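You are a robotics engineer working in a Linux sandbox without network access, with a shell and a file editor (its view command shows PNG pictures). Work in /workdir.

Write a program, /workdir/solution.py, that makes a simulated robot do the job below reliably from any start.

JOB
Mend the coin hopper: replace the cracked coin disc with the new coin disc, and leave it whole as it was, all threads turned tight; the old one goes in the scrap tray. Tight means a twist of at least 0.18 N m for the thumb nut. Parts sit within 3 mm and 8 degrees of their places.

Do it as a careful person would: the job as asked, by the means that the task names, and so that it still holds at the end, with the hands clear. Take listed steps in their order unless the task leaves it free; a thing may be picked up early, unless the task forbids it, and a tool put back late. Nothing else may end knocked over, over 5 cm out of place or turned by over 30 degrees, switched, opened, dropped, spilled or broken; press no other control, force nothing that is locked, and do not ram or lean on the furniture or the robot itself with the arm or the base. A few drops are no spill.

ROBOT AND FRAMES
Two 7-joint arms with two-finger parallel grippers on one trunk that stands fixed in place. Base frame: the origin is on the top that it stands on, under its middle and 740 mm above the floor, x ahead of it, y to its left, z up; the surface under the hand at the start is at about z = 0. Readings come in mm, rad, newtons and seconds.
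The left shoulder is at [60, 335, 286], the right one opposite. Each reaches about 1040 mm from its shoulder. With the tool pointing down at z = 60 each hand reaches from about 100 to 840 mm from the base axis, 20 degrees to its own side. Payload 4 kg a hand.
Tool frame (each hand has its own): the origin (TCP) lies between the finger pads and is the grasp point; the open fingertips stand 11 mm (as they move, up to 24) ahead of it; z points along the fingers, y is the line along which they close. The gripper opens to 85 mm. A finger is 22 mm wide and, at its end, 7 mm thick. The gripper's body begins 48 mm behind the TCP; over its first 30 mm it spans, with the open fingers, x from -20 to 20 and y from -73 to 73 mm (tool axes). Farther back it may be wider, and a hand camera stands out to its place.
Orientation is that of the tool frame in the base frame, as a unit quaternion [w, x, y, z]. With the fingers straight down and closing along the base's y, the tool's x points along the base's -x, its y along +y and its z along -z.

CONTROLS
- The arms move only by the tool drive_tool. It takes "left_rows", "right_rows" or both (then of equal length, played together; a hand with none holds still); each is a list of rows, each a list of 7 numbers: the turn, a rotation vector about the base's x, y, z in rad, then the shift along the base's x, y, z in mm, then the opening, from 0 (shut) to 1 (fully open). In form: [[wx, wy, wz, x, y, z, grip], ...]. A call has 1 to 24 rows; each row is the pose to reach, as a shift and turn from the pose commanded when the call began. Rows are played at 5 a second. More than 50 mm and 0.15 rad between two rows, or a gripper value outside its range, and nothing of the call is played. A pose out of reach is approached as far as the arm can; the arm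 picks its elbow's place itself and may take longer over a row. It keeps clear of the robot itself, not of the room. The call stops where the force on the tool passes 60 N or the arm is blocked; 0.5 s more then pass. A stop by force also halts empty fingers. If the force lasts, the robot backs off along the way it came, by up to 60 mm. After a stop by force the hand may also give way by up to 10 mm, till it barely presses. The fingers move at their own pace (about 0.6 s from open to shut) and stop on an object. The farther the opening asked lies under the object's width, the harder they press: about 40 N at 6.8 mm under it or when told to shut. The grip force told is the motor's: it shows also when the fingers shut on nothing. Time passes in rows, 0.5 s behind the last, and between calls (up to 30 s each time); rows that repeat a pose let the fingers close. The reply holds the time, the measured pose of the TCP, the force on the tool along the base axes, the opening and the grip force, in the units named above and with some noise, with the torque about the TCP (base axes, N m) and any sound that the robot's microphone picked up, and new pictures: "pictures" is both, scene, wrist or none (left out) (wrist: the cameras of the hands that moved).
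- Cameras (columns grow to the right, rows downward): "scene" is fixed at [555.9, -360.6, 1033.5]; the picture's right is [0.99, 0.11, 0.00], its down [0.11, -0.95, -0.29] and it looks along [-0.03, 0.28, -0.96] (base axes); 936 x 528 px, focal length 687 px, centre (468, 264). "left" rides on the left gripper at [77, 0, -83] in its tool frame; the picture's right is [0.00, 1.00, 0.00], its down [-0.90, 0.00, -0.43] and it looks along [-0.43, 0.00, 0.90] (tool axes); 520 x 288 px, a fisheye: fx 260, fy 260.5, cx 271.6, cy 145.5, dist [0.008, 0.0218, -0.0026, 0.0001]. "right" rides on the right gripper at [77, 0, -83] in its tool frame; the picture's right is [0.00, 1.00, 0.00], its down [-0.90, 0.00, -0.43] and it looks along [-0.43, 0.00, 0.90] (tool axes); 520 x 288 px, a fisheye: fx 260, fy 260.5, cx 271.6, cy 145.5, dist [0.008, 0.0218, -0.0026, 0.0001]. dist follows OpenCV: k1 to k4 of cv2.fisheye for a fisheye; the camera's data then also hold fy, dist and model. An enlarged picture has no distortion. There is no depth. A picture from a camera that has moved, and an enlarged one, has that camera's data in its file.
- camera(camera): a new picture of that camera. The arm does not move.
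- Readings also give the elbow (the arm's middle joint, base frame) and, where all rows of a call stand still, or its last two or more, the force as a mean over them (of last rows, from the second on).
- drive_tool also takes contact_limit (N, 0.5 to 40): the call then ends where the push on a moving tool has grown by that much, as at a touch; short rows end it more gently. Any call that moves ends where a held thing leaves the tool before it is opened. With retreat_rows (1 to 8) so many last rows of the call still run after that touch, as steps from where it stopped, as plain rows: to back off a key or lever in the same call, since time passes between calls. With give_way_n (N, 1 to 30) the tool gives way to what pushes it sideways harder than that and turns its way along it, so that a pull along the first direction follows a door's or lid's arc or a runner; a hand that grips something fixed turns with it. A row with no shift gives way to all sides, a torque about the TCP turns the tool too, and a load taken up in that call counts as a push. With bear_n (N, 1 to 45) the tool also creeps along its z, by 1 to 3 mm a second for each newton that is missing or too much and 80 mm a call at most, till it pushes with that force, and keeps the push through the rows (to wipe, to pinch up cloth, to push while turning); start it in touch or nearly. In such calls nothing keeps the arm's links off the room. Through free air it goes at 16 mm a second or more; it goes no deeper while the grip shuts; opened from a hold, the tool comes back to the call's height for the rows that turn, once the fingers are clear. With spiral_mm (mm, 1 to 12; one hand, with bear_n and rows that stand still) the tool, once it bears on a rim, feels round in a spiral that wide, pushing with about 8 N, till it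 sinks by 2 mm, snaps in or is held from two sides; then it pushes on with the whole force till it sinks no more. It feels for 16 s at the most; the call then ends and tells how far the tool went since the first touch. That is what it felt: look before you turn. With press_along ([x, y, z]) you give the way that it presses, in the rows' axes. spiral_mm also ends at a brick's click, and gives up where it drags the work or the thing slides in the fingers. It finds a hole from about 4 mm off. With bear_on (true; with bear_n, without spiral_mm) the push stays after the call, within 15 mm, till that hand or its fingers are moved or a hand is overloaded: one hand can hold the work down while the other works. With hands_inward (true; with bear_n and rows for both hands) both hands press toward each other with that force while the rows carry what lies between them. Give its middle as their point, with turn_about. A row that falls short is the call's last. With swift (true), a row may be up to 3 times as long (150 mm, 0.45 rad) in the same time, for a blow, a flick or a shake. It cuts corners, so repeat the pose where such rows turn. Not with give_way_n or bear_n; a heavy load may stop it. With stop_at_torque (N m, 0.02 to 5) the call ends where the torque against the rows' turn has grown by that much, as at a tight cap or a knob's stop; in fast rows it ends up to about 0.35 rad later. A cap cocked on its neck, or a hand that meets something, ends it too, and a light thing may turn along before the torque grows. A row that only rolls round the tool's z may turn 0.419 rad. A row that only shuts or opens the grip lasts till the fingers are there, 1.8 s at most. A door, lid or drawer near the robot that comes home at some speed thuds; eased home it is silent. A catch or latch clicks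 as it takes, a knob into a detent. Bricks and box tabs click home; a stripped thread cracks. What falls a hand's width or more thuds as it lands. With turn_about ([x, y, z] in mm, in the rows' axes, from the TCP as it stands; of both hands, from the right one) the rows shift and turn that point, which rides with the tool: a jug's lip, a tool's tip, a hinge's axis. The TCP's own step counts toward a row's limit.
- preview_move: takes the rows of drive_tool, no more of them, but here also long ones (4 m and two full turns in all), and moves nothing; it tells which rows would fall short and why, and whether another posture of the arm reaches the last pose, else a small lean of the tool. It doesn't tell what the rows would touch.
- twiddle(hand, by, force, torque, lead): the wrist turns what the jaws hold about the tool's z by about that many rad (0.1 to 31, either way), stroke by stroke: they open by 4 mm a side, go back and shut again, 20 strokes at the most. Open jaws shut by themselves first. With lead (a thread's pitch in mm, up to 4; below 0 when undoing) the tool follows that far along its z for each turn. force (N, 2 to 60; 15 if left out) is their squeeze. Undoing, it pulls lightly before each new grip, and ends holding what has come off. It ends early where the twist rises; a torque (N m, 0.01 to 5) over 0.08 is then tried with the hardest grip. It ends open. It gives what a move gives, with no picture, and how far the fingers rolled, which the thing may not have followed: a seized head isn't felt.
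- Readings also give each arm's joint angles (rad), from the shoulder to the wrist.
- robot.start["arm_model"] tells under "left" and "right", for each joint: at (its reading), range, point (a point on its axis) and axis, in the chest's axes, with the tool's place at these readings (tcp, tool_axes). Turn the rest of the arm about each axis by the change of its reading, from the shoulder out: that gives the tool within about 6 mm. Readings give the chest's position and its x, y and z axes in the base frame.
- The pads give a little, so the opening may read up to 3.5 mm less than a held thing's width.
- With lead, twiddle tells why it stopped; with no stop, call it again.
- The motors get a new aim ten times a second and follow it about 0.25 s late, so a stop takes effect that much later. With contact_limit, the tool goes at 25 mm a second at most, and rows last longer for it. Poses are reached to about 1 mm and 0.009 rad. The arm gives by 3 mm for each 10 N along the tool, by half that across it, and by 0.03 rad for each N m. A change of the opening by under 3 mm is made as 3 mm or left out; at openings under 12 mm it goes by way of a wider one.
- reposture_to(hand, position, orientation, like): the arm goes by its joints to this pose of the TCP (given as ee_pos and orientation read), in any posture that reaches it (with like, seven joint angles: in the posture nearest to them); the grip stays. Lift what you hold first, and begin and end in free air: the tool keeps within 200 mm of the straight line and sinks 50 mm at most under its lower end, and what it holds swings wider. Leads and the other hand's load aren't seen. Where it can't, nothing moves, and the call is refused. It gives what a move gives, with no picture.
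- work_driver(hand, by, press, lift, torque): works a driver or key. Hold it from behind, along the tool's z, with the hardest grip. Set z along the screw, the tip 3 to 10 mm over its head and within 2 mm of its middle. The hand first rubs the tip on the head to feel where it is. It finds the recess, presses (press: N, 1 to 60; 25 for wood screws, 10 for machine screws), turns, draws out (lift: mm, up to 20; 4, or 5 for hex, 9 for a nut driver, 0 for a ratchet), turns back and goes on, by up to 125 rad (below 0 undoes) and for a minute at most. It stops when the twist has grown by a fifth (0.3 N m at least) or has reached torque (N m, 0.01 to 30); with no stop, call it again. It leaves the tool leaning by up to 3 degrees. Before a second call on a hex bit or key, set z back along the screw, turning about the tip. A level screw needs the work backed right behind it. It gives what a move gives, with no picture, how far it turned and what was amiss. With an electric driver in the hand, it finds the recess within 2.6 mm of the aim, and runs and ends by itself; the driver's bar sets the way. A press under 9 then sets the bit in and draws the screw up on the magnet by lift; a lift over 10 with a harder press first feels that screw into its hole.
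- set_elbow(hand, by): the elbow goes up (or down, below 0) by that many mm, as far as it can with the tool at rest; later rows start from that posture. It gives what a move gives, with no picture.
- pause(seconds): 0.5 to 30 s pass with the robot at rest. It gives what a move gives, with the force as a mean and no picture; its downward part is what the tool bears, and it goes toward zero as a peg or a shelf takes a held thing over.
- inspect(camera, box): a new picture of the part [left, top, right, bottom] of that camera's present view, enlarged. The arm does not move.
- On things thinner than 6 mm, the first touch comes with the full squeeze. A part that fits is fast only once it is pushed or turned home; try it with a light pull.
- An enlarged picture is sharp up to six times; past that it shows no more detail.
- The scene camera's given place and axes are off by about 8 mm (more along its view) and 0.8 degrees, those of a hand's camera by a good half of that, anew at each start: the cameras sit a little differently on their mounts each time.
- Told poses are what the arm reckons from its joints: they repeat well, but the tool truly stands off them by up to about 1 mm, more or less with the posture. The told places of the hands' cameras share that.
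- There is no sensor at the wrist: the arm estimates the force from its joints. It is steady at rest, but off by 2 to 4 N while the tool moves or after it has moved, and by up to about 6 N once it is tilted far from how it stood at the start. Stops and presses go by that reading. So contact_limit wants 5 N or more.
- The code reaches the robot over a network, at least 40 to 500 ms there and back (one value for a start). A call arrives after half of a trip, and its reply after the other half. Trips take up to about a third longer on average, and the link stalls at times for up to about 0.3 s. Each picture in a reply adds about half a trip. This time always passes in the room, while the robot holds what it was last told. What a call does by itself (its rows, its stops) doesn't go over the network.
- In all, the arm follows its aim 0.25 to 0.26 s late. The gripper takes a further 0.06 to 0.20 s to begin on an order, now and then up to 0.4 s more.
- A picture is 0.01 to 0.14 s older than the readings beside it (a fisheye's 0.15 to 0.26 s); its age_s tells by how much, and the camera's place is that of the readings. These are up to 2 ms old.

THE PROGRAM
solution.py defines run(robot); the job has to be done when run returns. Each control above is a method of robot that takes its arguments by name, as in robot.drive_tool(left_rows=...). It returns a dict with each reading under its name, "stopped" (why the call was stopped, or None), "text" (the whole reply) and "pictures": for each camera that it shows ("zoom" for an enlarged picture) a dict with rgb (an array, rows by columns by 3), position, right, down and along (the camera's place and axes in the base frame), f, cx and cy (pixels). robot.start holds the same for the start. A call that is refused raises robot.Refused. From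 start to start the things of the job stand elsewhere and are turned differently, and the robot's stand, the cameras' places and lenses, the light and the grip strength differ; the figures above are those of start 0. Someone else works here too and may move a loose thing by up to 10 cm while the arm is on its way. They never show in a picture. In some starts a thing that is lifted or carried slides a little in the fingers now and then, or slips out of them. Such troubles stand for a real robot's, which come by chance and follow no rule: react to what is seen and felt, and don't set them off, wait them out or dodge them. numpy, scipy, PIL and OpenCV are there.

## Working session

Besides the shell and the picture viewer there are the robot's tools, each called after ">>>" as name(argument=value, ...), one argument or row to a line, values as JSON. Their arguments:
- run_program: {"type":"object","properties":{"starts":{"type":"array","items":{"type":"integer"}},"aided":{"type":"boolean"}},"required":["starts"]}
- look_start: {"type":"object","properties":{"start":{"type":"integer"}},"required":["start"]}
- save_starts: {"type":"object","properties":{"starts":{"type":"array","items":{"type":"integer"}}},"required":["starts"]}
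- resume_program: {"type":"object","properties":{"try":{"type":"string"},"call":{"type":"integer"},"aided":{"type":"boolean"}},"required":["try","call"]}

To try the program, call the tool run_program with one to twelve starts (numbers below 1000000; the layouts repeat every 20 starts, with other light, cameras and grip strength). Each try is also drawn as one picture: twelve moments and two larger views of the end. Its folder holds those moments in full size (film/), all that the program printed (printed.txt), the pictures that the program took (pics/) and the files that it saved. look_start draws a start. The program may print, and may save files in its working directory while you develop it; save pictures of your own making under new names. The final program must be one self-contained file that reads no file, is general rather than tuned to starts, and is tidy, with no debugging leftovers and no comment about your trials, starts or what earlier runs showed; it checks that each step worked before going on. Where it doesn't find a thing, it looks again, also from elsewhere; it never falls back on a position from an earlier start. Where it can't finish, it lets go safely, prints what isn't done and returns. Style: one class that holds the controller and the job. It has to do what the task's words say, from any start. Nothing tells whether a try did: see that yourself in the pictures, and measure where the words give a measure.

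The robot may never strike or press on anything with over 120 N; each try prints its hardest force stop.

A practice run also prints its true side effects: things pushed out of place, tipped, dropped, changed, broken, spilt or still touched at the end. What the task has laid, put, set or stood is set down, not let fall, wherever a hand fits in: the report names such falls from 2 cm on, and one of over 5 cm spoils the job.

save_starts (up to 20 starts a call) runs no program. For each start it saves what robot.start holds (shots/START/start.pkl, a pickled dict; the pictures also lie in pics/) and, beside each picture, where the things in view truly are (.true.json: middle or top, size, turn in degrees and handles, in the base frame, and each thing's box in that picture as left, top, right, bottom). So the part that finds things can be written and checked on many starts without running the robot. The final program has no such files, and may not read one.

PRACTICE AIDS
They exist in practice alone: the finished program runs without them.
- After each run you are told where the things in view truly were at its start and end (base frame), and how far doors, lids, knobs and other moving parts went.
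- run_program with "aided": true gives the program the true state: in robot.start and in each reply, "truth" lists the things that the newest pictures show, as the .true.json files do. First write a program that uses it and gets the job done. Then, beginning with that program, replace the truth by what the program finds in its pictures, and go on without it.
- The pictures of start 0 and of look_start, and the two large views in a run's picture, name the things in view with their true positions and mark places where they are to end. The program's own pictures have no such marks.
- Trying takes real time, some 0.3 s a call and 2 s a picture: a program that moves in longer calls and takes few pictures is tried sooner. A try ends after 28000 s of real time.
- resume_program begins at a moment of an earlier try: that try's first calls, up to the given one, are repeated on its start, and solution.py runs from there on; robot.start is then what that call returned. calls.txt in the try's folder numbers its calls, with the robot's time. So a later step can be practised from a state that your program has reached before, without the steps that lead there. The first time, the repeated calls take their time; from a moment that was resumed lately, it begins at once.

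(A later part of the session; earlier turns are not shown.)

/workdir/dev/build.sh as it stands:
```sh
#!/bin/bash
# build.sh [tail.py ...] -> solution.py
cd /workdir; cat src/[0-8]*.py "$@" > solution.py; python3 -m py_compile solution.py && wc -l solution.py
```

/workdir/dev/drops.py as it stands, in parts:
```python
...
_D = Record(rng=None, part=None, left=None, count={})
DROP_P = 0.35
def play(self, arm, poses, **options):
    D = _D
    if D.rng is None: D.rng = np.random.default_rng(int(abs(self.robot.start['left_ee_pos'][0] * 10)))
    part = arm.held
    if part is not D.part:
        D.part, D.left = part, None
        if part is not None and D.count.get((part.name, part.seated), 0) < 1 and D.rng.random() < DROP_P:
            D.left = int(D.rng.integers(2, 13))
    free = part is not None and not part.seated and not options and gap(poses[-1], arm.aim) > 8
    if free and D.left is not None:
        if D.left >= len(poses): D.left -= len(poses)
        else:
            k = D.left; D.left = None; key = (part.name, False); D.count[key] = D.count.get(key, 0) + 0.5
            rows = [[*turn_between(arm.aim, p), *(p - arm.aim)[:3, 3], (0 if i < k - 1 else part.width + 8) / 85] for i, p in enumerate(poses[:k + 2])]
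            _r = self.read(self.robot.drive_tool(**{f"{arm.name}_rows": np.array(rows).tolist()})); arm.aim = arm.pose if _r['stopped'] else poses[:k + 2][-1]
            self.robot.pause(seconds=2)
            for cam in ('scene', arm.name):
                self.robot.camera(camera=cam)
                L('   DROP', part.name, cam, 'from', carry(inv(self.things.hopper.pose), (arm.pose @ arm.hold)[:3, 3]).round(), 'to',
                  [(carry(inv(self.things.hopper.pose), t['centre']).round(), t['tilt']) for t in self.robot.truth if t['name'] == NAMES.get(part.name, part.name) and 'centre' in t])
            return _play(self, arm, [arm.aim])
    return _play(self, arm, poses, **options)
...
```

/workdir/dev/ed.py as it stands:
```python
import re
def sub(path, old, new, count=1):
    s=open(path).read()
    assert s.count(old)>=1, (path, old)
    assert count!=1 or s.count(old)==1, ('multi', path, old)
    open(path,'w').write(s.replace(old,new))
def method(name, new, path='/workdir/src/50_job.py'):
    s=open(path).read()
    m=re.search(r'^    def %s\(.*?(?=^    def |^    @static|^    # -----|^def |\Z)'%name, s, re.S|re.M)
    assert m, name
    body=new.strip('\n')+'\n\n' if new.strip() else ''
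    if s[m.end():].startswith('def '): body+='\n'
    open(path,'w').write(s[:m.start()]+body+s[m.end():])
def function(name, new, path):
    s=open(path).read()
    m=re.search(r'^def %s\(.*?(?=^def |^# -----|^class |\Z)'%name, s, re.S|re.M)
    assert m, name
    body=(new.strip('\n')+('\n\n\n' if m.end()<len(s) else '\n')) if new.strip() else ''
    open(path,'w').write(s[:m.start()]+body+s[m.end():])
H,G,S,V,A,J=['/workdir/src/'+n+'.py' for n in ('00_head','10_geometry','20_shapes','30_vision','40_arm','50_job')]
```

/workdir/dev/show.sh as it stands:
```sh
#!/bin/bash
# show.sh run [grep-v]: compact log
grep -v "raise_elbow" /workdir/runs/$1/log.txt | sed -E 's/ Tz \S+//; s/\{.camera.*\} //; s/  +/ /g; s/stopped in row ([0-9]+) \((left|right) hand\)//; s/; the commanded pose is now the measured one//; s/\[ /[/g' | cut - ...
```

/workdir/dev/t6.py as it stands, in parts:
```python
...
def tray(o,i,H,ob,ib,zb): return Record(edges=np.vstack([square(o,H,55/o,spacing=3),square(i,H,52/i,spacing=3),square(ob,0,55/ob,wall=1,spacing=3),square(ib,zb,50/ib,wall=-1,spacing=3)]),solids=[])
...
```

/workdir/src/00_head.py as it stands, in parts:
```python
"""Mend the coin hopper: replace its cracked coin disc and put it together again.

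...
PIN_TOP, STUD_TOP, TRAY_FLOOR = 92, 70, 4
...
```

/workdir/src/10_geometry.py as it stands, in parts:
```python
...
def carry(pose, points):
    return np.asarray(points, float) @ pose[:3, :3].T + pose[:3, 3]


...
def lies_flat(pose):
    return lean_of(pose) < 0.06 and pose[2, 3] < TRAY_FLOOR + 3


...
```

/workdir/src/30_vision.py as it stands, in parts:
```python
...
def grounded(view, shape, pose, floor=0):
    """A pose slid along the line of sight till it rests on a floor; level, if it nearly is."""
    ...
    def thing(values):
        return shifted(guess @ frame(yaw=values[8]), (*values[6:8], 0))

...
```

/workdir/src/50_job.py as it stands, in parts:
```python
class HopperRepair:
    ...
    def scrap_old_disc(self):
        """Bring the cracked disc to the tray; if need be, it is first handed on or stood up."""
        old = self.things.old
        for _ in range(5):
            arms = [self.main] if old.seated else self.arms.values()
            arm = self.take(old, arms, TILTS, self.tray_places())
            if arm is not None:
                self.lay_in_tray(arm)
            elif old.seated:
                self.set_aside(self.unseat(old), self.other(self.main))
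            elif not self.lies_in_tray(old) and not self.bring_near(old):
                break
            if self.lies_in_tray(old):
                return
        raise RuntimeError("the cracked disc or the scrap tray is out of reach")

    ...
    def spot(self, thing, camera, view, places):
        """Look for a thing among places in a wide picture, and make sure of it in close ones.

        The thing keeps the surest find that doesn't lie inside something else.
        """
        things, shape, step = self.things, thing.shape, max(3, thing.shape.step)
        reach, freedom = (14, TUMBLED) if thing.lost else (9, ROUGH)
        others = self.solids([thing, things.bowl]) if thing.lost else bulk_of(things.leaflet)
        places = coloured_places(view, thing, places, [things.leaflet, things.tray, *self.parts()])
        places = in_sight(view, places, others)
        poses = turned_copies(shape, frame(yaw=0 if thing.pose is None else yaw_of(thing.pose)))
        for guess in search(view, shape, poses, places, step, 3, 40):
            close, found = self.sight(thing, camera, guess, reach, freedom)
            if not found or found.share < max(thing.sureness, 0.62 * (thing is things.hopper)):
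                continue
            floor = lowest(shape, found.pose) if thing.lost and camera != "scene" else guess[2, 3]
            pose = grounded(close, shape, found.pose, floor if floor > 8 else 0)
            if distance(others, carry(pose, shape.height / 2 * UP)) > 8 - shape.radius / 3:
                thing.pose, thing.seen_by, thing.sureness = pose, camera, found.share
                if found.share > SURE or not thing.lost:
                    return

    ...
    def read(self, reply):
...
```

```bash
cd /workdir && W=180 bash dev/show.sh 048_start274 | grep -B6 "aren't on" | sed -E 's/cracked coin disc//; s/cpu [0-9.]+ //' | cut -c1-170; cat > /tmp/e.py <<'E'
exec(open('/workdir/dev/ed.py').read())
method('lies_in_tray','''    def over_tray(self, pose):
        return np.abs(carry(inv(self.things.tray.pose), pose[:3, 3])[:2]).max() < 50

    def lies_in_tray(self, part):
        return lies_flat(part.pose) and self.over_tray(part.pose)
''')
sub(J,'''            pose = grounded(close, shape, found.pose, floor if floor > 8 else 0)
''','''            if floor < 8:
                floor = TRAY_FLOOR if thing.lost and self.over_tray(found.pose) else 0
            pose = grounded(close, shape, found.pose, floor)
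''')
E
python /tmp/e.py; sed -n '/^def grounded/,/^def /p;/^def locate/,/^def /p' src/30_vision.py
```

```text
378 936s r travel/take_route/follow 9 [613.2 37.8 77.6] r-0.86 l0.70 sw-0.19 j1.0,0.9,0.3 e [-0.1 0.4 0.1] F [2.2, -0.3, -1.3] w 34.7 g 0.0 
379 inspect measure/sight/zoom pic 114
 SIGHT  share 0.50/0.67 [623. 34.6 0. ] 29.7 lean 0.0 err [0. -0.4 -4.5] yaw -0.3 tilt 0
380 938s r take/descend/slide 2 [596.3 41. 53.7] r-0.88 l0.70 sw-0.23 j1.1,1.0,0.3 e [-0.4 -0.8 -0.2] F [4.1, 1.0, -1.7] w 34.7 g 0.1 
381 940s r descend/lower/slide 7 {'contact_limit': 8} [614.2 37. 32.1] r-0.86 l0.70 sw-0.25 j1.0,1.0,0.3 e [0.2 -0. -0.4] F [1.9, -0.3, -0.4] w 34.7 g 0.0 
382 941s r scrap_old_disc/take/set_jaws 1 [613.9 37.2 32.1] r-0.86 l0.70 sw-0.25 j1.0,1.0,0.3 e [-0.1 0.2 -0.4] F [2.1, 0.1, 0.1] w 29.7 g 35.4 
>>> Trouble: the fingers aren't on the  as they should be.
--
411 1001s l travel/take_route/follow 5 [624.5 42.8 77.6] r-1.36 l0.54 sw-0.29 j0.1,1.0,-0.3 e [-0.3 0.1 -0.6] F [0.6, 0.9, 0.1] w 35.6 g 0.1 
412 inspect measure/sight/zoom pic 122
 SIGHT  share 0.82/0.76 [622.5 34. 0. ] 29.6 lean 0.0 err [-0.5 -1. -4.5] yaw -0.4 tilt 0
413 1002s l take/descend/slide 2 [628. 55.4 57.8] r-1.38 l0.54 sw-0.30 j0.1,1.1,-0.3 e [-0.3 0.3 0.6] F [1.3, 1.0, -0.4] w 35.6 g 0.1 
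414 1005s l descend/lower/slide 8 {'contact_limit': 8} [624.9 40.8 33.2] r-1.36 l0.54 sw-0.30 j0.1,1.1,-0.3 e [0.4 -0.4 -0. ] F [0.6, 2.4, 0.0] w 35.6 g 0.1 
415 1006s l scrap_old_disc/take/set_jaws 1 [624.6 40.7 33. ] r-1.36 l0.54 sw-0.31 j0.1,1.1,-0.3 e [0.1 -0.5 -0.2] F [-0.8, 1.6, 0.7] w 29.7 g 35.9 
>>> Trouble: the fingers aren't on the  as they should be.
def locate(view, shape, pose, reach, freedom):
    """The best fit of a shape within some reach of a pose."""
    step = max(min(shape.step, 2), 1.5 / pixels_per_mm(view, pose[:3, 3]))
    if freedom is TUMBLED:
        guesses, count, pull = tumbled_copies(shape, pose), 30, max(1.3 * step, shape.radius / 13)
    else:
        depths = 8 * np.arange(-round(freedom[2] / 5), round(freedom[2] / 5) + 1)
        guesses = [shifted(pose, depth * unit((pose - view.pose)[:3, 3])) for depth in depths]
        count, pull = 3, 1.3 * step
    poses = [turned for guess in guesses
             for turned in turned_copies(shape, guess, reach / min(shape.radius, 100))]
    starts = [pose] + search(view, shape, poses, grid(reach, step), step, count)
    return max((fit(view, shape, start, freedom, pull) for start in starts),
               key=lambda result: (result.share - 0.4) * result.shown)


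def coloured_places(view, thing, places, others):
def grounded(view, shape, pose, floor=0):
    """A pose slid along the line of sight till it rests on a floor; level, if it nearly is."""
    middle = frame(0.7 * shape.height * UP)
    if lean_of(pose) < 0.12:
        pose = swung(pose @ middle, UP) @ inv(middle)
    sight = (pose @ middle - view.pose)[:3, 3]
    return shifted(pose, sight * (floor - lowest(shape, pose)) / sight[2])


def solve_hand_eye(sightings, guess, shape):
```

```bash
cd /workdir && sed -i "s/^DROP_P = 0.35/DROP_P = dict(nut=0.6, cap=0.35, disc=0.35, stirrer=0.15, bowl=0)/; s/D.rng.random() < DROP_P:/D.rng.random() < DROP_P[part.kind]:/" dev/drops.py && bash dev/build.sh && python dev/mock.py 60 | cut -c1-100 && bash dev/build.sh dev/tail.py dev/drops.py
```

```text
1871 solution.py
== 60 right [27.1, 13.4] t 656 cpu 9 reach 16 parks ['[446. 257.]']
The hopper is mended.
1964 solution.py
```

>>> run_program(
  starts=[280,281,283,284,286,287,289,292,294,295],
  aided=true,
)

```text
start 280: the program ran to its end; ended at 817 s after 411 calls; force stops 0; side effects: none; picture: runs/049_start280/film.png
truly, at the start (base frame, mm): coin disc middle [713.0, -104.0, 10.0], turned 101.0 degrees; stirrer middle [500.0, -20.0, 72.0], turned 0.0 degrees; hopper bowl middle [500.0, -20.0, 81.0], turned 0.0 degrees; spindle cap middle [500.0, -20.0, 89.0], turned 0.0 degrees; thumb nut middle [412.0, -20.0, 67.0], turned 0.0 degrees; thumb nut middle [588.0, -20.0, 67.0], turned 0.0 degrees; cracked coin disc middle [500.0, -20.0, 56.0], turned 0.0 degrees; scrap top [757.0, 100.0, 4.0], turned 23.0 degrees; coin hopper leaflet middle [409.0, 181.0, 133.0], turned -2.0 degrees
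truly, at the end (base frame, mm): coin disc middle [500.0, -20.0, 56.0], turned 90.0 degrees; stirrer middle [500.0, -20.0, 72.0], turned 0.0 degrees; hopper bowl middle [501.0, -20.0, 81.0], turned 0.0 degrees; spindle cap middle [500.0, -20.0, 89.0], turned 0.0 degrees; thumb nut middle [412.0, -20.0, 67.0], turned 83.0 degrees; thumb nut middle [588.0, -20.0, 67.0], turned -164.0 degrees; cracked coin disc middle [749.0, 97.0, 14.0], turned 23.0 degrees; scrap top [757.0, 100.0, 4.0], turned 23.0 degrees; coin hopper leaflet middle [409.0, 181.0, 133.0], turned -2.0 degrees; scrap tray middle [757.0, 100.0, 18.0], turned 23.0 degrees
Trouble: the first thumb nut slipped out of the fingers.
Trouble: the first thumb nut slipped out of the fingers.
Trouble: the second thumb nut slipped out of the fingers.
The hopper is mended.
t 817 calls 411 pics 68 cpu 79 main right

start 281: the program ran to its end; ended at 1148 s after 537 calls; force stops 0; side effects: none; picture: runs/049_start281/film.png
truly, at the start (base frame, mm): coin disc middle [567.0, 58.0, 10.0], turned 40.0 degrees; stirrer middle [400.0, -20.0, 72.0], turned 0.0 degrees; hopper bowl middle [400.0, -20.0, 81.0], turned 0.0 degrees; spindle cap middle [400.0, -20.0, 89.0], turned 0.0 degrees; thumb nut middle [312.0, -20.0, 67.0], turned 0.0 degrees; thumb nut middle [488.0, -20.0, 67.0], turned 0.0 degrees; cracked coin disc middle [400.0, -20.0, 56.0], turned 0.0 degrees; scrap top [724.0, -44.0, 4.0], turned -26.0 degrees; coin hopper leaflet middle [455.0, 282.0, 133.0], turned -15.0 degrees
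truly, at the end (base frame, mm): coin disc middle [400.0, -20.0, 56.0], turned 90.0 degrees; stirrer middle [400.0, -20.0, 72.0], turned 0.0 degrees; hopper bowl middle [399.0, -19.0, 81.0], turned 0.0 degrees; spindle cap middle [400.0, -20.0, 89.0], turned 173.0 degrees; thumb nut middle [312.0, -20.0, 67.0], turned 42.0 degrees; thumb nut middle [488.0, -20.0, 67.0], turned 77.0 degrees; cracked coin disc middle [720.0, -50.0, 14.0], turned 54.0 degrees; scrap top [724.0, -44.0, 4.0], turned -26.0 degrees; coin hopper leaflet middle [455.0, 282.0, 133.0], turned -15.0 degrees; scrap tray middle [724.0, -44.0, 18.0], turned -26.0 degrees
Trouble: the second thumb nut slipped out of the fingers.
Trouble: the spindle cap slipped out of the fingers.
Trouble: the spindle cap slipped out of the fingers.
The hopper is mended.
t 1148 calls 537 pics 85 cpu 149 main right

start 283: the program ran to its end; ended at 1080 s after 498 calls; force stops 0; side effects: none; picture: runs/049_start283/film.png
truly, at the start (base frame, mm): coin disc middle [430.0, -99.0, 10.0], turned -29.0 degrees; stirrer middle [600.0, 20.0, 72.0], turned 180.0 degrees; hopper bowl middle [600.0, 20.0, 81.0], turned 180.0 degrees; spindle cap middle [600.0, 20.0, 89.0], turned 180.0 degrees; thumb nut middle [688.0, 20.0, 67.0], turned 180.0 degrees; thumb nut middle [512.0, 20.0, 67.0], turned 180.0 degrees; cracked coin disc middle [600.0, 20.0, 56.0], turned 180.0 degrees; scrap top [255.0, 64.0, 4.0], turned 168.0 degrees; coin hopper leaflet middle [711.0, -293.0, 133.0], turned 175.0 degrees; scrap tray middle [255.0, 64.0, 18.0], turned 168.0 degrees
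truly, at the end (base frame, mm): coin disc middle [600.0, 20.0, 56.0], turned 0.0 degrees; stirrer middle [600.0, 20.0, 72.0], turned -180.0 degrees; hopper bowl middle [601.0, 20.0, 81.0], turned 180.0 degrees; spindle cap middle [600.0, 20.0, 89.0], turned -166.0 degrees; thumb nut middle [688.0, 20.0, 67.0], turned 90.0 degrees; thumb nut middle [512.0, 20.0, 67.0], turned -66.0 degrees; cracked coin disc middle [250.0, 72.0, 14.0], turned 128.0 degrees; scrap top [255.0, 64.0, 4.0], turned 168.0 degrees; coin hopper leaflet middle [711.0, -293.0, 133.0], turned 175.0 degrees; scrap tray middle [255.0, 64.0, 18.0], turned 168.0 degrees
Trouble: the second thumb nut slipped out of the fingers.
Trouble: the cracked coin disc slipped out of the fingers.
Trouble: the cracked coin disc slipped out of the fingers.
Trouble: the new coin disc slipped out of the fingers.
Trouble: the spindle cap slipped out of the fingers.
Trouble: the first thumb nut slipped out of the fingers.
Trouble: the first thumb nut doesn't go onto its stud.
The hopper is mended.
t 1080 calls 498 pics 97 cpu 103 main left

start 284: the program ran to its end; ended at 1020 s after 582 calls; force stops 0; side effects: none; picture: runs/049_start284/film.png
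truly, at the start (base frame, mm): coin disc middle [492.0, -174.0, 10.0], turned 172.0 degrees; stirrer middle [400.0, -20.0, 72.0], turned 0.0 degrees; hopper bowl middle [400.0, -20.0, 81.0], turned 0.0 degrees; spindle cap middle [400.0, -20.0, 89.0], turned 0.0 degrees; thumb nut middle [312.0, -20.0, 67.0], turned 0.0 degrees; thumb nut middle [488.0, -20.0, 67.0], turned 0.0 degrees; cracked coin disc middle [400.0, -20.0, 56.0], turned 0.0 degrees; scrap top [675.0, 91.0, 4.0], turned 0.0 degrees; coin hopper leaflet middle [289.0, 172.0, 133.0], turned -1.0 degrees; scrap tray middle [675.0, 91.0, 18.0], turned 0.0 degrees
truly, at the end (base frame, mm): coin disc middle [400.0, -20.0, 56.0], turned -180.0 degrees; stirrer middle [400.0, -20.0, 72.0], turned 0.0 degrees; hopper bowl middle [401.0, -20.0, 81.0], turned 0.0 degrees; spindle cap middle [400.0, -20.0, 89.0], turned 0.0 degrees; thumb nut middle [312.0, -20.0, 67.0], turned -70.0 degrees; thumb nut middle [488.0, -20.0, 67.0], turned 149.0 degrees; cracked coin disc middle [676.0, 90.0, 14.0], turned 1.0 degrees; scrap top [675.0, 91.0, 4.0], turned 0.0 degrees; coin hopper leaflet middle [289.0, 172.0, 133.0], turned -1.0 degrees; scrap tray middle [675.0, 91.0, 18.0], turned 0.0 degrees
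Trouble: the second thumb nut slipped out of the fingers.
Trouble: the second thumb nut slipped out of the fingers.
Trouble: the new coin disc slipped out of the fingers.
Trouble: the first thumb nut slipped out of the fingers.
Trouble: the second thumb nut slipped out of the fingers.
The hopper is mended.
t 1020 calls 582 pics 82 cpu 105 main left

start 286: the program ran to its end; ended at 531 s after 289 calls; force stops 0; side effects: none; picture: runs/049_start286/film.png
truly, at the start (base frame, mm): coin disc middle [214.0, -79.0, 10.0], turned 80.0 degrees; stirrer middle [230.0, 150.0, 72.0], turned -90.0 degrees; hopper bowl middle [230.0, 150.0, 81.0], turned -90.0 degrees; spindle cap middle [230.0, 150.0, 89.0], turned -90.0 degrees; thumb nut middle [230.0, 238.0, 67.0], turned -90.0 degrees; thumb nut middle [230.0, 62.0, 67.0], turned -90.0 degrees; cracked coin disc middle [230.0, 150.0, 56.0], turned -90.0 degrees; scrap top [335.0, -233.0, 4.0], turned -107.0 degrees; coin hopper leaflet middle [417.0, 228.0, 133.0], turned -86.0 degrees; scrap tray middle [335.0, -233.0, 18.0], turned -107.0 degrees
truly, at the end (base frame, mm): coin disc middle [231.0, 150.0, 56.0], turned 90.0 degrees; stirrer middle [310.0, 57.0, 12.0], turned -80.0 degrees; hopper bowl middle [518.0, -258.0, 27.0], turned -136.0 degrees; spindle cap middle [398.0, -113.0, 10.0], turned -137.0 degrees; thumb nut middle [471.0, -137.0, 9.0], turned -155.0 degrees; thumb nut middle [311.0, -48.0, 9.0], turned -20.0 degrees; cracked coin disc middle [336.0, -232.0, 14.0], turned -137.0 degrees; scrap top [335.0, -233.0, 4.0], turned -107.0 degrees; coin hopper leaflet middle [417.0, 228.0, 133.0], turned -86.0 degrees
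Trouble: the first thumb nut slipped out of the fingers.
Trouble: the second thumb nut slipped out of the fingers.
Trouble: the stirrer slipped out of the fingers.
Trouble: the new coin disc slipped out of the fingers.
Stopped: the stirrer is out of reach. Not done: fit the stirrer; fit the spindle cap; fit the bowl; fit the first thumb nut; fit the second thumb nut; clear the hands
t 531 calls 289 pics 50 cpu 76 main right

start 287: the program ran to its end; ended at 822 s after 422 calls; force stops 0; side effects: none; picture: runs/049_start287/film.png
truly, at the start (base frame, mm): coin disc middle [154.0, -219.0, 10.0], turned 38.0 degrees; stirrer middle [180.0, 0.0, 72.0], turned -90.0 degrees; hopper bowl middle [180.0, 0.0, 81.0], turned -90.0 degrees; spindle cap middle [180.0, 0.0, 89.0], turned -90.0 degrees; thumb nut middle [180.0, 88.0, 67.0], turned -90.0 degrees; thumb nut middle [180.0, -88.0, 67.0], turned -90.0 degrees; cracked coin disc middle [180.0, 0.0, 56.0], turned -90.0 degrees; scrap top [338.0, -316.0, 4.0], turned -88.0 degrees; coin hopper leaflet middle [484.0, -10.0, 133.0], turned -89.0 degrees; scrap tray middle [338.0, -316.0, 18.0], turned -88.0 degrees
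truly, at the end (base frame, mm): coin disc middle [356.0, -356.0, 41.0], turned -2.0 degrees; stirrer middle [300.0, 145.0, 7.0], turned -117.0 degrees; hopper bowl middle [324.0, 288.0, 27.0], turned 178.0 degrees; spindle cap middle [181.0, 192.0, 10.0], turned -88.0 degrees; thumb nut middle [252.0, 192.0, 9.0], turned -40.0 degrees; thumb nut middle [469.0, -409.0, 9.0], turned -177.0 degrees; cracked coin disc middle [339.0, -317.0, 14.0], turned 22.0 degrees; scrap top [338.0, -316.0, 4.0], turned -88.0 degrees; coin hopper leaflet middle [484.0, -10.0, 133.0], turned -89.0 degrees
Trouble: the first thumb nut slipped out of the fingers.
Trouble: the first thumb nut slipped out of the fingers.
Trouble: the first thumb nut slipped out of the fingers.
Trouble: the cracked coin disc slipped out of the fingers.
Trouble: the cracked coin disc slipped out of the fingers.
Trouble: the new coin disc slipped out of the fingers.
Stopped: the new coin disc is out of reach. Not done: fit the new coin disc; fit the stirrer; fit the spindle cap; fit the bowl; fit the first thumb nut; fit the second thumb nut; clear the hands
t 822 calls 422 pics 78 cpu 171 main right

start 289: the program ran to its end; ended at 1312 s after 649 calls; force stops 0; side effects: none; picture: runs/049_start289/film.png
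truly, at the start (base frame, mm): coin disc middle [125.0, 88.0, 10.0], turned -28.0 degrees; stirrer middle [280.0, 200.0, 72.0], turned -90.0 degrees; hopper bowl middle [280.0, 200.0, 81.0], turned -90.0 degrees; spindle cap middle [280.0, 200.0, 89.0], turned -90.0 degrees; thumb nut middle [280.0, 288.0, 67.0], turned -90.0 degrees; thumb nut middle [280.0, 112.0, 67.0], turned -90.0 degrees; cracked coin disc middle [280.0, 200.0, 56.0], turned -90.0 degrees; scrap top [295.0, -188.0, 4.0], turned -112.0 degrees; coin hopper leaflet middle [488.0, 287.0, 133.0], turned -92.0 degrees; scrap tray middle [295.0, -188.0, 18.0], turned -112.0 degrees
truly, at the end (base frame, mm): coin disc middle [280.0, 200.0, 56.0], turned 0.0 degrees; stirrer middle [280.0, 199.0, 72.0], turned -90.0 degrees; hopper bowl middle [280.0, 201.0, 81.0], turned -90.0 degrees; spindle cap middle [280.0, 200.0, 89.0], turned -91.0 degrees; thumb nut middle [280.0, 288.0, 67.0], turned -6.0 degrees; thumb nut middle [280.0, 112.0, 67.0], turned 48.0 degrees; cracked coin disc middle [299.0, -198.0, 14.0], turned 158.0 degrees; scrap top [295.0, -188.0, 4.0], turned -112.0 degrees; coin hopper leaflet middle [489.0, 287.0, 133.0], turned -92.0 degrees
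Trouble: the second thumb nut slipped out of the fingers.
Trouble: the second thumb nut slipped out of the fingers.
Trouble: the second thumb nut slipped out of the fingers.
Trouble: the cracked coin disc slipped out of the fingers.
Trouble: the cracked coin disc slipped out of the fingers.
Trouble: the first thumb nut slipped out of the fingers.
Trouble: the first thumb nut slipped out of the fingers.
The hopper is mended.
t 1312 calls 649 pics 120 cpu 280 main right

start 292: the program ran to its end; ended at 542 s after 274 calls; force stops 0; side effects: none; picture: runs/049_start292/film.png
truly, at the start (base frame, mm): coin disc middle [557.0, 40.0, 10.0], turned 20.0 degrees; stirrer middle [400.0, -20.0, 72.0], turned 0.0 degrees; hopper bowl middle [400.0, -20.0, 81.0], turned 0.0 degrees; spindle cap middle [400.0, -20.0, 89.0], turned 0.0 degrees; thumb nut middle [312.0, -20.0, 67.0], turned 0.0 degrees; thumb nut middle [488.0, -20.0, 67.0], turned 0.0 degrees; cracked coin disc middle [400.0, -20.0, 56.0], turned 0.0 degrees; scrap top [708.0, -85.0, 4.0], turned 17.0 degrees; coin hopper leaflet middle [466.0, 256.0, 133.0], turned 0.0 degrees; scrap tray middle [708.0, -85.0, 18.0], turned 17.0 degrees
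truly, at the end (base frame, mm): coin disc middle [400.0, -20.0, 56.0], turned 0.0 degrees; stirrer middle [400.0, -20.0, 72.0], turned 0.0 degrees; hopper bowl middle [424.0, -212.0, 27.0], turned -15.0 degrees; spindle cap middle [261.0, 9.0, 11.0], turned 93.0 degrees; thumb nut middle [207.0, 76.0, 9.0], turned -55.0 degrees; thumb nut middle [568.0, -164.0, 9.0], turned -21.0 degrees; cracked coin disc middle [709.0, -84.0, 14.0], turned 17.0 degrees; scrap top [708.0, -85.0, 4.0], turned 17.0 degrees; coin hopper leaflet middle [466.0, 256.0, 133.0], turned 0.0 degrees; scrap tray middle [708.0, -85.0, 18.0], turned 17.0 degrees
Trouble: the first thumb nut slipped out of the fingers.
Trouble: the second thumb nut slipped out of the fingers.
Trouble: the second thumb nut slipped out of the fingers.
Trouble: the spindle cap slipped out of the fingers.
Trouble: the stirrer slipped out of the fingers.
Stopped: the spindle cap is out of reach. Not done: fit the spindle cap; fit the bowl; fit the first thumb nut; fit the second thumb nut; clear the hands
t 542 calls 274 pics 64 cpu 102 main right

start 294: the program ran to its end; ended at 1257 s after 558 calls; force stops 0; side effects: none; picture: runs/049_start294/film.png
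truly, at the start (base frame, mm): coin disc middle [550.0, -202.0, 10.0], turned 49.0 degrees; stirrer middle [400.0, -20.0, 72.0], turned 0.0 degrees; hopper bowl middle [400.0, -20.0, 81.0], turned 0.0 degrees; spindle cap middle [400.0, -20.0, 89.0], turned 0.0 degrees; thumb nut middle [312.0, -20.0, 67.0], turned 0.0 degrees; thumb nut middle [488.0, -20.0, 67.0], turned 0.0 degrees; cracked coin disc middle [400.0, -20.0, 56.0], turned 0.0 degrees; scrap top [625.0, 32.0, 4.0], turned 29.0 degrees; coin hopper leaflet middle [481.0, 260.0, 133.0], turned -4.0 degrees; scrap tray middle [625.0, 32.0, 18.0], turned 29.0 degrees
truly, at the end (base frame, mm): coin disc middle [400.0, -20.0, 56.0], turned 90.0 degrees; stirrer middle [400.0, -20.0, 72.0], turned 0.0 degrees; hopper bowl middle [399.0, -20.0, 81.0], turned 0.0 degrees; spindle cap middle [400.0, -20.0, 89.0], turned -98.0 degrees; thumb nut middle [312.0, -20.0, 67.0], turned 81.0 degrees; thumb nut middle [488.0, -20.0, 67.0], turned -154.0 degrees; cracked coin disc middle [666.0, 42.0, 14.0], turned -22.0 degrees; scrap top [670.0, 49.0, 4.0], turned 58.0 degrees; coin hopper leaflet middle [481.0, 260.0, 133.0], turned -4.0 degrees; scrap tray middle [670.0, 49.0, 18.0], turned 58.0 degrees
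Trouble: the first thumb nut slipped out of the fingers.
Trouble: the first thumb nut slipped out of the fingers.
Trouble: the second thumb nut slipped out of the fingers.
Trouble: the spindle cap slipped out of the fingers.
Trouble: the spindle cap slipped out of the fingers.
Trouble: the second thumb nut slipped out of the fingers.
The hopper is mended.
t 1256 calls 558 pics 104 cpu 195 main right

start 295: the program ran to its end; ended at 1590 s after 713 calls; force stops 0; side effects: none; picture: runs/049_start295/film.png
truly, at the start (base frame, mm): coin disc middle [156.0, 46.0, 10.0], turned 170.0 degrees; stirrer middle [339.0, 156.0, 72.0], turned -135.0 degrees; hopper bowl middle [339.0, 156.0, 81.0], turned -135.0 degrees; spindle cap middle [339.0, 156.0, 89.0], turned -135.0 degrees; thumb nut middle [402.0, 218.0, 67.0], turned -135.0 degrees; thumb nut middle [277.0, 93.0, 67.0], turned -135.0 degrees; cracked coin disc middle [339.0, 156.0, 56.0], turned -135.0 degrees; scrap top [79.0, -120.0, 4.0], turned -150.0 degrees; coin hopper leaflet middle [503.0, 10.0, 133.0], turned -142.0 degrees; scrap tray middle [79.0, -120.0, 18.0], turned -150.0 degrees
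truly, at the end (base frame, mm): coin disc middle [340.0, 156.0, 56.0], turned -135.0 degrees; stirrer middle [339.0, 155.0, 72.0], turned -135.0 degrees; hopper bowl middle [339.0, 155.0, 81.0], turned -135.0 degrees; spindle cap middle [339.0, 156.0, 89.0], turned -136.0 degrees; thumb nut middle [402.0, 218.0, 67.0], turned 129.0 degrees; thumb nut middle [277.0, 93.0, 67.0], turned 123.0 degrees; cracked coin disc middle [74.0, -125.0, 14.0], turned -130.0 degrees; scrap top [79.0, -120.0, 4.0], turned -150.0 degrees; coin hopper leaflet middle [503.0, 10.0, 133.0], turned -142.0 degrees
Trouble: the first thumb nut slipped out of the fingers.
Trouble: the first thumb nut slipped out of the fingers.
Trouble: the second thumb nut slipped out of the fingers.
Trouble: the second thumb nut slipped out of the fingers.
Trouble: the new coin disc slipped out of the fingers.
Trouble: the new coin disc slipped out of the fingers.
The hopper is mended.
t 1590 calls 713 pics 159 cpu 407 main left
```

```bash
cd /workdir && rm -rf src_bak_045pre && cp -r src src_bak_049 && cat src/30_vision.py; awk 'length>100{c++} length>105{d++} END{print c, d}' src/*.py
```

```text
# ---------------------------------------------------------------- pictures

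def make_view(picture, correction=np.eye(4)):
    """A picture with its camera; the correction is the camera's true pose in the told one."""
    told = np.eye(4)
    told[:3, :3] = Rotation.from_matrix(
        np.column_stack([picture[axis] for axis in ("right", "down", "along")])).as_matrix()
    told[:3, 3] = picture["position"]
    return Record(rgb=cv2.GaussianBlur(np.float32(picture["rgb"]), (0, 0), 0.7), told=told,
                  pose=told @ correction, dist=picture.get("dist"), hidden=[],
                  focal=np.array([picture["f"], picture.get("fy", picture["f"])]),
                  centre=np.array([picture["cx"], picture["cy"]]) - 0.5)


def project(view, points, camera=None):
    local = carry(inv(view.pose if camera is None else camera), points)
    if view.dist is None:
        flat = local[..., :2] / np.maximum(local[..., 2:], 1e-3)
    else:
        angle = np.arctan2(norm(local[..., :2], axis=-1, keepdims=True), local[..., 2:])
        flat = unit(local[..., :2]) * angle * np.polyval([*view.dist[::-1], 1], angle ** 2)
    return flat * view.focal + view.centre


def inside(view, pixels, margin=2):
    size = np.array(view.rgb.shape[1::-1])
    return ((pixels >= margin) & (pixels <= size - 1 - margin)).all(-1)


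def sample(image, pixels):
    """Interpolated values at an array (rows, columns, 2) of pixels; zero outside the image."""
    return cv2.remap(image, np.float32(np.clip(pixels, -9, 9999)), None, cv2.INTER_LINEAR)


def pixels_per_mm(view, point):
    return view.focal[0] / norm(point - view.pose[:3, 3])


def contours(solid, camera):
    """The edges along which a drum turns away from a camera, if that sees it from the side."""
    towards = unit(carry(solid.inverse, camera))
    if not solid.drum or abs(towards[2]) > 0.7:
        return []
    side, along = solid.half[0] * unit(np.cross(UP, towards)), solid.half[1] * UP
    return [line(*carry(inv(solid.inverse), [point - along, point + along]), spacing=0.7)
            for point in (side, -side)]


def facing(edges, towards):
    """Which edges show from a direction in their own axes."""
    turned = edges[:, 6:] * towards
    return (turned[:, :2].sum(1) > 0) | (turned[:, 2] >= 0)


def visible_edges(view, shape, pose, every=1):
    """The rows of a shape's edges that face the camera and that nothing covers."""
    camera = view.pose[:3, 3]
    sides = [side for solid in shape.solids for side in contours(solid, carry(inv(pose), camera))]
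    edges = np.vstack([shape.edges, *sides])[::every]
    points = carry(pose, edges[:, :3])
    towards = unit(camera - points)
    rays = points[:, None] + towards[:, None] * np.geomspace(1.5, 110, 40)[:, None]
    depths = np.minimum(np.arange(30, 190, 3), norm(points - camera, axis=1)[:, None] - 1.5)
    clear = (distance(shape.solids, carry(inv(pose), rays)).min(1) > -0.2) \
        & (distance(view.hidden, camera - towards[:, None] * depths[..., None]).min(1) > 0.5)
    return edges[facing(edges, towards @ pose[:3, :3]) & clear]


def edge_normals(view, edges, pose):
    """Where edges fall in the picture, and the directions across them there."""
    pixels = project(view, carry(pose, edges[:, :3]))
    along = unit(project(view, carry(pose, edges[:, :3] + 0.2 * edges[:, 3:6])) - pixels)
    return pixels, np.column_stack([-along[:, 1], along[:, 0]])


def edge_field(view, blur):
    """Edge directions as complex numbers of the doubled angle, alike for weak and strong edges."""
    rgb = cv2.GaussianBlur(view.rgb, (0, 0), max(0.4, blur / 3))
    slope = (cv2.Sobel(rgb, -1, 1, 0) + 1j * cv2.Sobel(rgb, -1, 0, 1)) / 8
    power = (np.abs(slope) ** 2).sum(2)
    field = (slope ** 2).sum(2) / (power + 4 * np.median(power) + 6)
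    return cv2.GaussianBlur(np.float32(np.dstack([field.real, field.imag])), (0, 0), blur)


def search(view, shape, poses, offsets, step, count=3, apart=0):
    """The poses, each tried at all offsets, at which a shape's edges lie best on the picture's."""
    if not len(offsets):
        return []
    centre = poses[0][:3, 3] + offsets.mean(0)
    field = edge_field(view, max(0.7, 0.45 * step * pixels_per_mm(view, centre)))
    scores = np.zeros((len(poses), len(offsets)))
    for row, pose in zip(scores, poses):
        middle = shifted(pose, offsets.mean(0))
        edges = visible_edges(view, shape, middle, len(shape.edges) // 160 + 1)
        if len(edges) < 10:
            continue
        doubled = (edge_normals(view, edges, middle)[1] @ [1, 1j]) ** 2
        for first in range(0, len(offsets), 4000):
            points = carry(pose, edges[:, :3]) + offsets[first:first + 4000, None]
            values = sample(field, project(view, points))
            row[first:first + 4000] = (values[..., 0] @ doubled.real
                                       + values[..., 1] @ doubled.imag) / len(edges)
    best = []
    for _ in range(count):
        which, where = np.unravel_index(scores.argmax(), scores.shape)
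        if scores[which, where] < 0 and best:
            break
        best.append(shifted(poses[which], offsets[where]))
        akin = np.array(poses)[:, :3, 2] @ poses[which][:3, 2] > 0.992
        scores[np.ix_(akin, norm(offsets - offsets[where], axis=1) < max(apart, 1.6 * step))] = -1
    return best


def find_edges(view, pixels, normals, reach):
    """How far along its normal the nearest clear edge lies from each pixel, and its strength."""
    steps = np.arange(-math.ceil(reach) - 2, math.ceil(reach) + 2.1, 0.5)
    line = pixels[:, None] + normals[:, None] * steps[:, None]
    aside = 1.5 * (normals @ [[0, 1], [-1, 0]])[:, None]
    left, middle, right = (sample(view.rgb, line + k * aside) for k in (-1, 0, 1))
    colour = (left + middle + right) / 3
    slope = norm(colour[:, 2:] - colour[:, :-2], axis=2)
    slope = np.maximum(slope - 0.25 * norm(left - right, axis=2)[:, 1:-1], 0)
    before, here, after = slope[:, :-2], slope[:, 1:-1], slope[:, 2:]
    steps = steps[2:-2]
    merit = np.sqrt(here) * ((here >= before) & (here > after)) * np.exp(-(steps / reach) ** 2)
    index = np.arange(len(pixels)), merit.argmax(1)
    bend = before[index] - 2 * here[index] + after[index]
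    fine = np.clip(0.25 * (before[index] - after[index]) / np.minimum(bend, -1e-6), -0.5, 0.5)
    return steps[index[1]] + fine, here[index] * (merit[index] > 0)


def fit(view, shape, pose, freedom, reach=2.5):
    """Pull a shape onto the picture's edges.

    freedom gives the spread allowed in each of the six ways that the shape may shift and turn.
    The result holds the pose and the share of the edges in view that the picture bears out.
    """
    freedom = np.array([*freedom[:5], freedom[5] if shape.period else 1e-5])
    scale = pixels_per_mm(view, pose[:3, 3])
    state = np.zeros(6)

    def posed(values):
        return pose @ motion(values * freedom)

    for width in reach * np.array([1, 1, 0.6, 0.4, 0.25, 0.15, 0.1, 0.1]):
        width = max(2.0, width * scale)
        edges = visible_edges(view, shape, posed(state))
        pixels, normals = edge_normals(view, edges, posed(state))
        shown = inside(view, pixels, width + 3)
        if shown.sum() < 15:
            return Record(pose=pose, share=0.0, shown=0.0)
        edges, pixels, normals = edges[shown], pixels[shown], normals[shown]
        gap, strength = find_edges(view, pixels, normals, width)
        slopes = np.column_stack([
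            ((project(view, carry(posed(state + nudge), edges[:, :3])) - pixels) * normals).sum(1)
            for nudge in np.eye(6) * 1e-3]) * 1e3
        change = np.zeros(6)
        for spread in (0.7, 0.4, 0.3):
            miss = (gap - slopes @ change) / (spread * width)
            weight = strength ** 2 / (strength ** 2 + 25) / (1 + miss ** 2) ** 2 / width ** 2
            change = np.linalg.solve(slopes.T @ (slopes * weight[:, None]) + np.eye(6),
                                     slopes.T @ (gap * weight) - state)
        state += change
    good = (np.abs(gap - slopes @ change) < max(0.8, 0.2 * scale)) & (strength > 2.0)
    expected = facing(shape.edges, (0.2, 0.3, 1)).sum()
    return Record(pose=posed(state), share=good.mean(), shown=len(edges) / expected,
                  points=edges[good, :3])


def colour_mask(view, colour):
    """Where a wide picture has a colour, judged against the grey of the table."""
    hue, saturation, value = cv2.split(cv2.cvtColor(
        view.rgb / np.float32(np.median(view.rgb.reshape(-1, 3), axis=0) + 1), cv2.COLOR_RGB2HSV))
    if colour == "white":
        return np.float32((saturation < 0.25) & (value > 1.15))
    middle, spread, least, most = {"blue": (210, 30, 0.3, 1), "yellow": (48, 18, 0.52, 1),
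                                   "red": (0, 18, 0.35, 1), "tan": (38, 22, 0.2, 0.58)}[colour]
    return np.float32((np.abs(wrap(hue - middle, 360)) < spread)
                      & (saturation > least) & (saturation <= most))


def turned_copies(shape, pose, spread=TURN):
    """A pose turned about its upright, finely enough for a search, up to spread either way."""
    span = min(spread, shape.period / 2)
    count = math.ceil(span * min(shape.radius, 150) / shape.step / 1.4)
    return [pose @ frame(yaw=span * k / max(count, 1))
            for k in range(-count, count + (span < shape.period / 2 or not count))]


def tumbled_copies(shape, pose):
    """A pose leaning about the thing's middle: any way if it is round, else near how it can rest."""
    middle = frame(shape.height / 2 * UP)
    level = frame((pose @ middle)[:3, 3], math.atan2(pose[1, 0], pose[0, 0]))
    postures, leans = (0,), grid(TURN / 2, 0.17)
    if shape.period:
        postures, leans = shape.postures, grid(30 / shape.radius, 8 / shape.radius)
    return [level @ motion([0, 0, 0, roll, 0, 0]) @ motion([0, 0, 0, *lean]) @ inv(middle)
            for roll in postures for lean in leans]


def locate(view, shape, pose, reach, freedom):
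    """The best fit of a shape within some reach of a pose."""
    step = max(min(shape.step, 2), 1.5 / pixels_per_mm(view, pose[:3, 3]))
    if freedom is TUMBLED:
        guesses, count, pull = tumbled_copies(shape, pose), 30, max(1.3 * step, shape.radius / 13)
    else:
        depths = 8 * np.arange(-round(freedom[2] / 5), round(freedom[2] / 5) + 1)
        guesses = [shifted(pose, depth * unit((pose - view.pose)[:3, 3])) for depth in depths]
        count, pull = 3, 1.3 * step
    poses = [turned for guess in guesses
             for turned in turned_copies(shape, guess, reach / min(shape.radius, 100))]
    starts = [pose] + search(view, shape, poses, grid(reach, step), step, count)
    return max((fit(view, shape, start, freedom, pull) for start in starts),
               key=lambda result: (result.share - 0.4) * result.shown)


def coloured_places(view, thing, places, others):
    """Those places at which a wide picture has a thing's colour, and no other thing explains it.

    A small thing that is lost may show any outline, so its place has to be near a patch's middle.
    """
    shape, mask = thing.shape, colour_mask(view, thing.shape.colour)
    for other in others:
        if other is not thing and bulk_of(other) and other.shape.colour in (shape.colour, None):
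            pixels = project(view, carry(other.pose, other.shape.edges[:, :3]))
            cv2.fillConvexPoly(mask, cv2.convexHull(np.int32(np.clip(pixels, -9999, 9999))), 0)
    size = 0.4 * shape.radius * pixels_per_mm(view, places.mean(0))
    amount = cv2.GaussianBlur(mask, (0, 0), size)
    if thing.lost and thing.kind != "bowl":
        amount *= amount > 0.7 * cv2.dilate(amount, np.ones((2 * int(size) + 3,) * 2))
    pixels = project(view, places + UP * shape.height / 2)
    found = np.concatenate([sample(amount, some[None])[0]
                            for some in np.array_split(pixels, len(pixels) // 30000 + 1)])
    return places[found > shape.tint]


def in_sight(view, places, solids):
    """Those places that the camera looks down on, and that none of the solids hides from it."""
    starts, gone = places + 10 * UP, np.zeros(len(places))
    rays = view.pose[:3, 3] - starts
    for _ in range(20):
        room = distance(solids, starts + unit(rays) * gone[:, None]) - 5
        gone = np.minimum(gone + np.maximum(room, 0), norm(rays, axis=1))
    return places[(room > 1) & (unit(rays)[:, 2] > 0.22)]


def grounded(view, shape, pose, floor=0):
    """A pose slid along the line of sight till it rests on a floor; level, if it nearly is."""
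    middle = frame(0.7 * shape.height * UP)
    if lean_of(pose) < 0.12:
        pose = swung(pose @ middle, UP) @ inv(middle)
    sight = (pose @ middle - view.pose)[:3, 3]
    return shifted(pose, sight * (floor - lowest(shape, pose)) / sight[2])


def solve_hand_eye(sightings, guess, shape):
    """The camera's true pose in its told one, and the pose of a thing seen from several sides.

    Each sighting is a told camera pose and the pose of the thing in that camera's axes.
    """
    middle = frame((0, 0, 0.75 * shape.height))
    lean_error = max(0.0015, 0.15 / shape.radius)

    def thing(values):
        return shifted(guess @ frame(yaw=values[8]), (*values[6:8], 0))

    def misses(values):
        rows = [values[:3] / 5, values[3:6] / 0.008]
        for told, relative in sightings:
            seen, wanted = told @ motion(values[:6]) @ relative @ middle, thing(values) @ middle
            rows += [(seen - wanted)[:3, 3] / 0.25, turn_between(wanted, seen) / lean_error]
        return np.concatenate(rows)

    result = least_squares(misses, np.zeros(9), x_scale=[1] * 3 + [0.01] * 3 + [1, 1, 0.01])
    return motion(result.x[:6]), thing(result.x), np.abs(result.fun[6:]).max()
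26 2
```

```bash
cd /workdir && awk 'length>100{print FILENAME":"FNR":"$0}' src/*.py | sed 's/src\///'; python -m pyflakes --version 2>&1 | head -1; python -m pycodestyle --version 2>&1 | head -1
```

```text
20_shapes.py:43:    edges = [ring(13.07, 17, spacing=1), ring(3.25, 17, spacing=0.6), ring(13, 5, wall=1, spacing=1),
20_shapes.py:60:    blade = np.vstack([mirrored(np.vstack(flank)), line((31, -2, 11.5), (31, 2, 11.5), spacing=0.5)])
20_shapes.py:76:                  period=TURN / 4, radius=42, height=19, step=2.5, tint=0.25, postures=(0, TURN / 2))
20_shapes.py:133:        return Record(name=name, kind=kind, shape=shape, bulk=bulk, tips=tips, jaws=(opening, width),
20_shapes.py:139:        grips = [backed(motion([0, 0, height / 2, roll, 0, 0]), back) for roll in (TURN / 4, -TURN / 4)]
20_shapes.py:179:    return [] if thing.pose is None or thing.lost else [placed(solid, thing.pose) for solid in thing.bulk]
20_shapes.py:240:        return np.vstack([ring(51, 0, spacing=20)[::2, :3], ring(51, 54, spacing=20)[::2, :3], ears])
30_vision.py:193:    """A pose leaning about the thing's middle: any way if it is round, else near how it can rest."""
50_job.py:11:        self.arms = {name: make_arm(name, np.array(place, float)) for name, place in SHOULDER.items()}
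50_job.py:107:        handy = (distance(solids, places + 10 * UP) > 65) & (distance(solids, places + 220 * UP) > 110) \
50_job.py:174:        seats = [part.seat @ frame(yaw=k * TURN / 4) for k in range(4 if part.kind == "disc" else 1)]
50_job.py:212:        """Lower a held part over the spindle or the studs; where it hangs up, try a little aside."""
50_job.py:238:        ready = raised(goal, (STUD_TOP if part.kind in ("bowl", "nut") else PIN_TOP) + 3 - seat[2, 3])
50_job.py:470:                    costs += [self.place_costs(arm, part, inv(grip), places).min() for grip in grips]
50_job.py:482:        return self.dip_costs(arm, np.array(places) @ inv(hold), part.opening, skip, max(HOVER, lift))
50_job.py:527:                             for grip in grips_from_above(part, posture, tilt)[::6]], 0, initial=300)
50_job.py:594:                self.slide(arm, raised(arm.pose, min(60, 165 - arm.pose[2, 3])), 15, contact_limit=40)
50_job.py:638:        """An enlarged picture of a thing at a pose, or None if that lies out of the camera's view."""
50_job.py:640:        told = self.arms[camera].pose @ self.arms[camera].mount if camera in self.arms else lens.told
50_job.py:699:        sides = [turned_copies(shape, self.things.hopper.pose @ frame(yaw=yaw) @ frame((0, 170, 0)), 0.4)
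50_job.py:716:        within = ((offsets[:, :2] > BENCH[0] + margin) & (offsets[:, :2] < BENCH[1] - margin)).all(1)
50_job.py:756:        """Find how the hand camera truly sits, from views of one thing with the hand rolled round."""
50_job.py:769:                camera.correction, thing.pose, misfit = solve_hand_eye(sightings, thing.pose, thing.shape)
50_job.py:792:            solids.append(block(self.things.hopper.pose, (-1500, wall, 0), (1500, wall + 500, 1000)))
50_job.py:916:        """The lowest way with room enough, or else the one that lacks the least, if there is any."""
50_job.py:1016:            arm.pose = motion([*reply[f"{name}_ee_pos"], *Rotation.from_quat([x, y, z, w]).as_rotvec()])
python3.13: No module named pyflakes
python3.13: No module named pycodestyle
```

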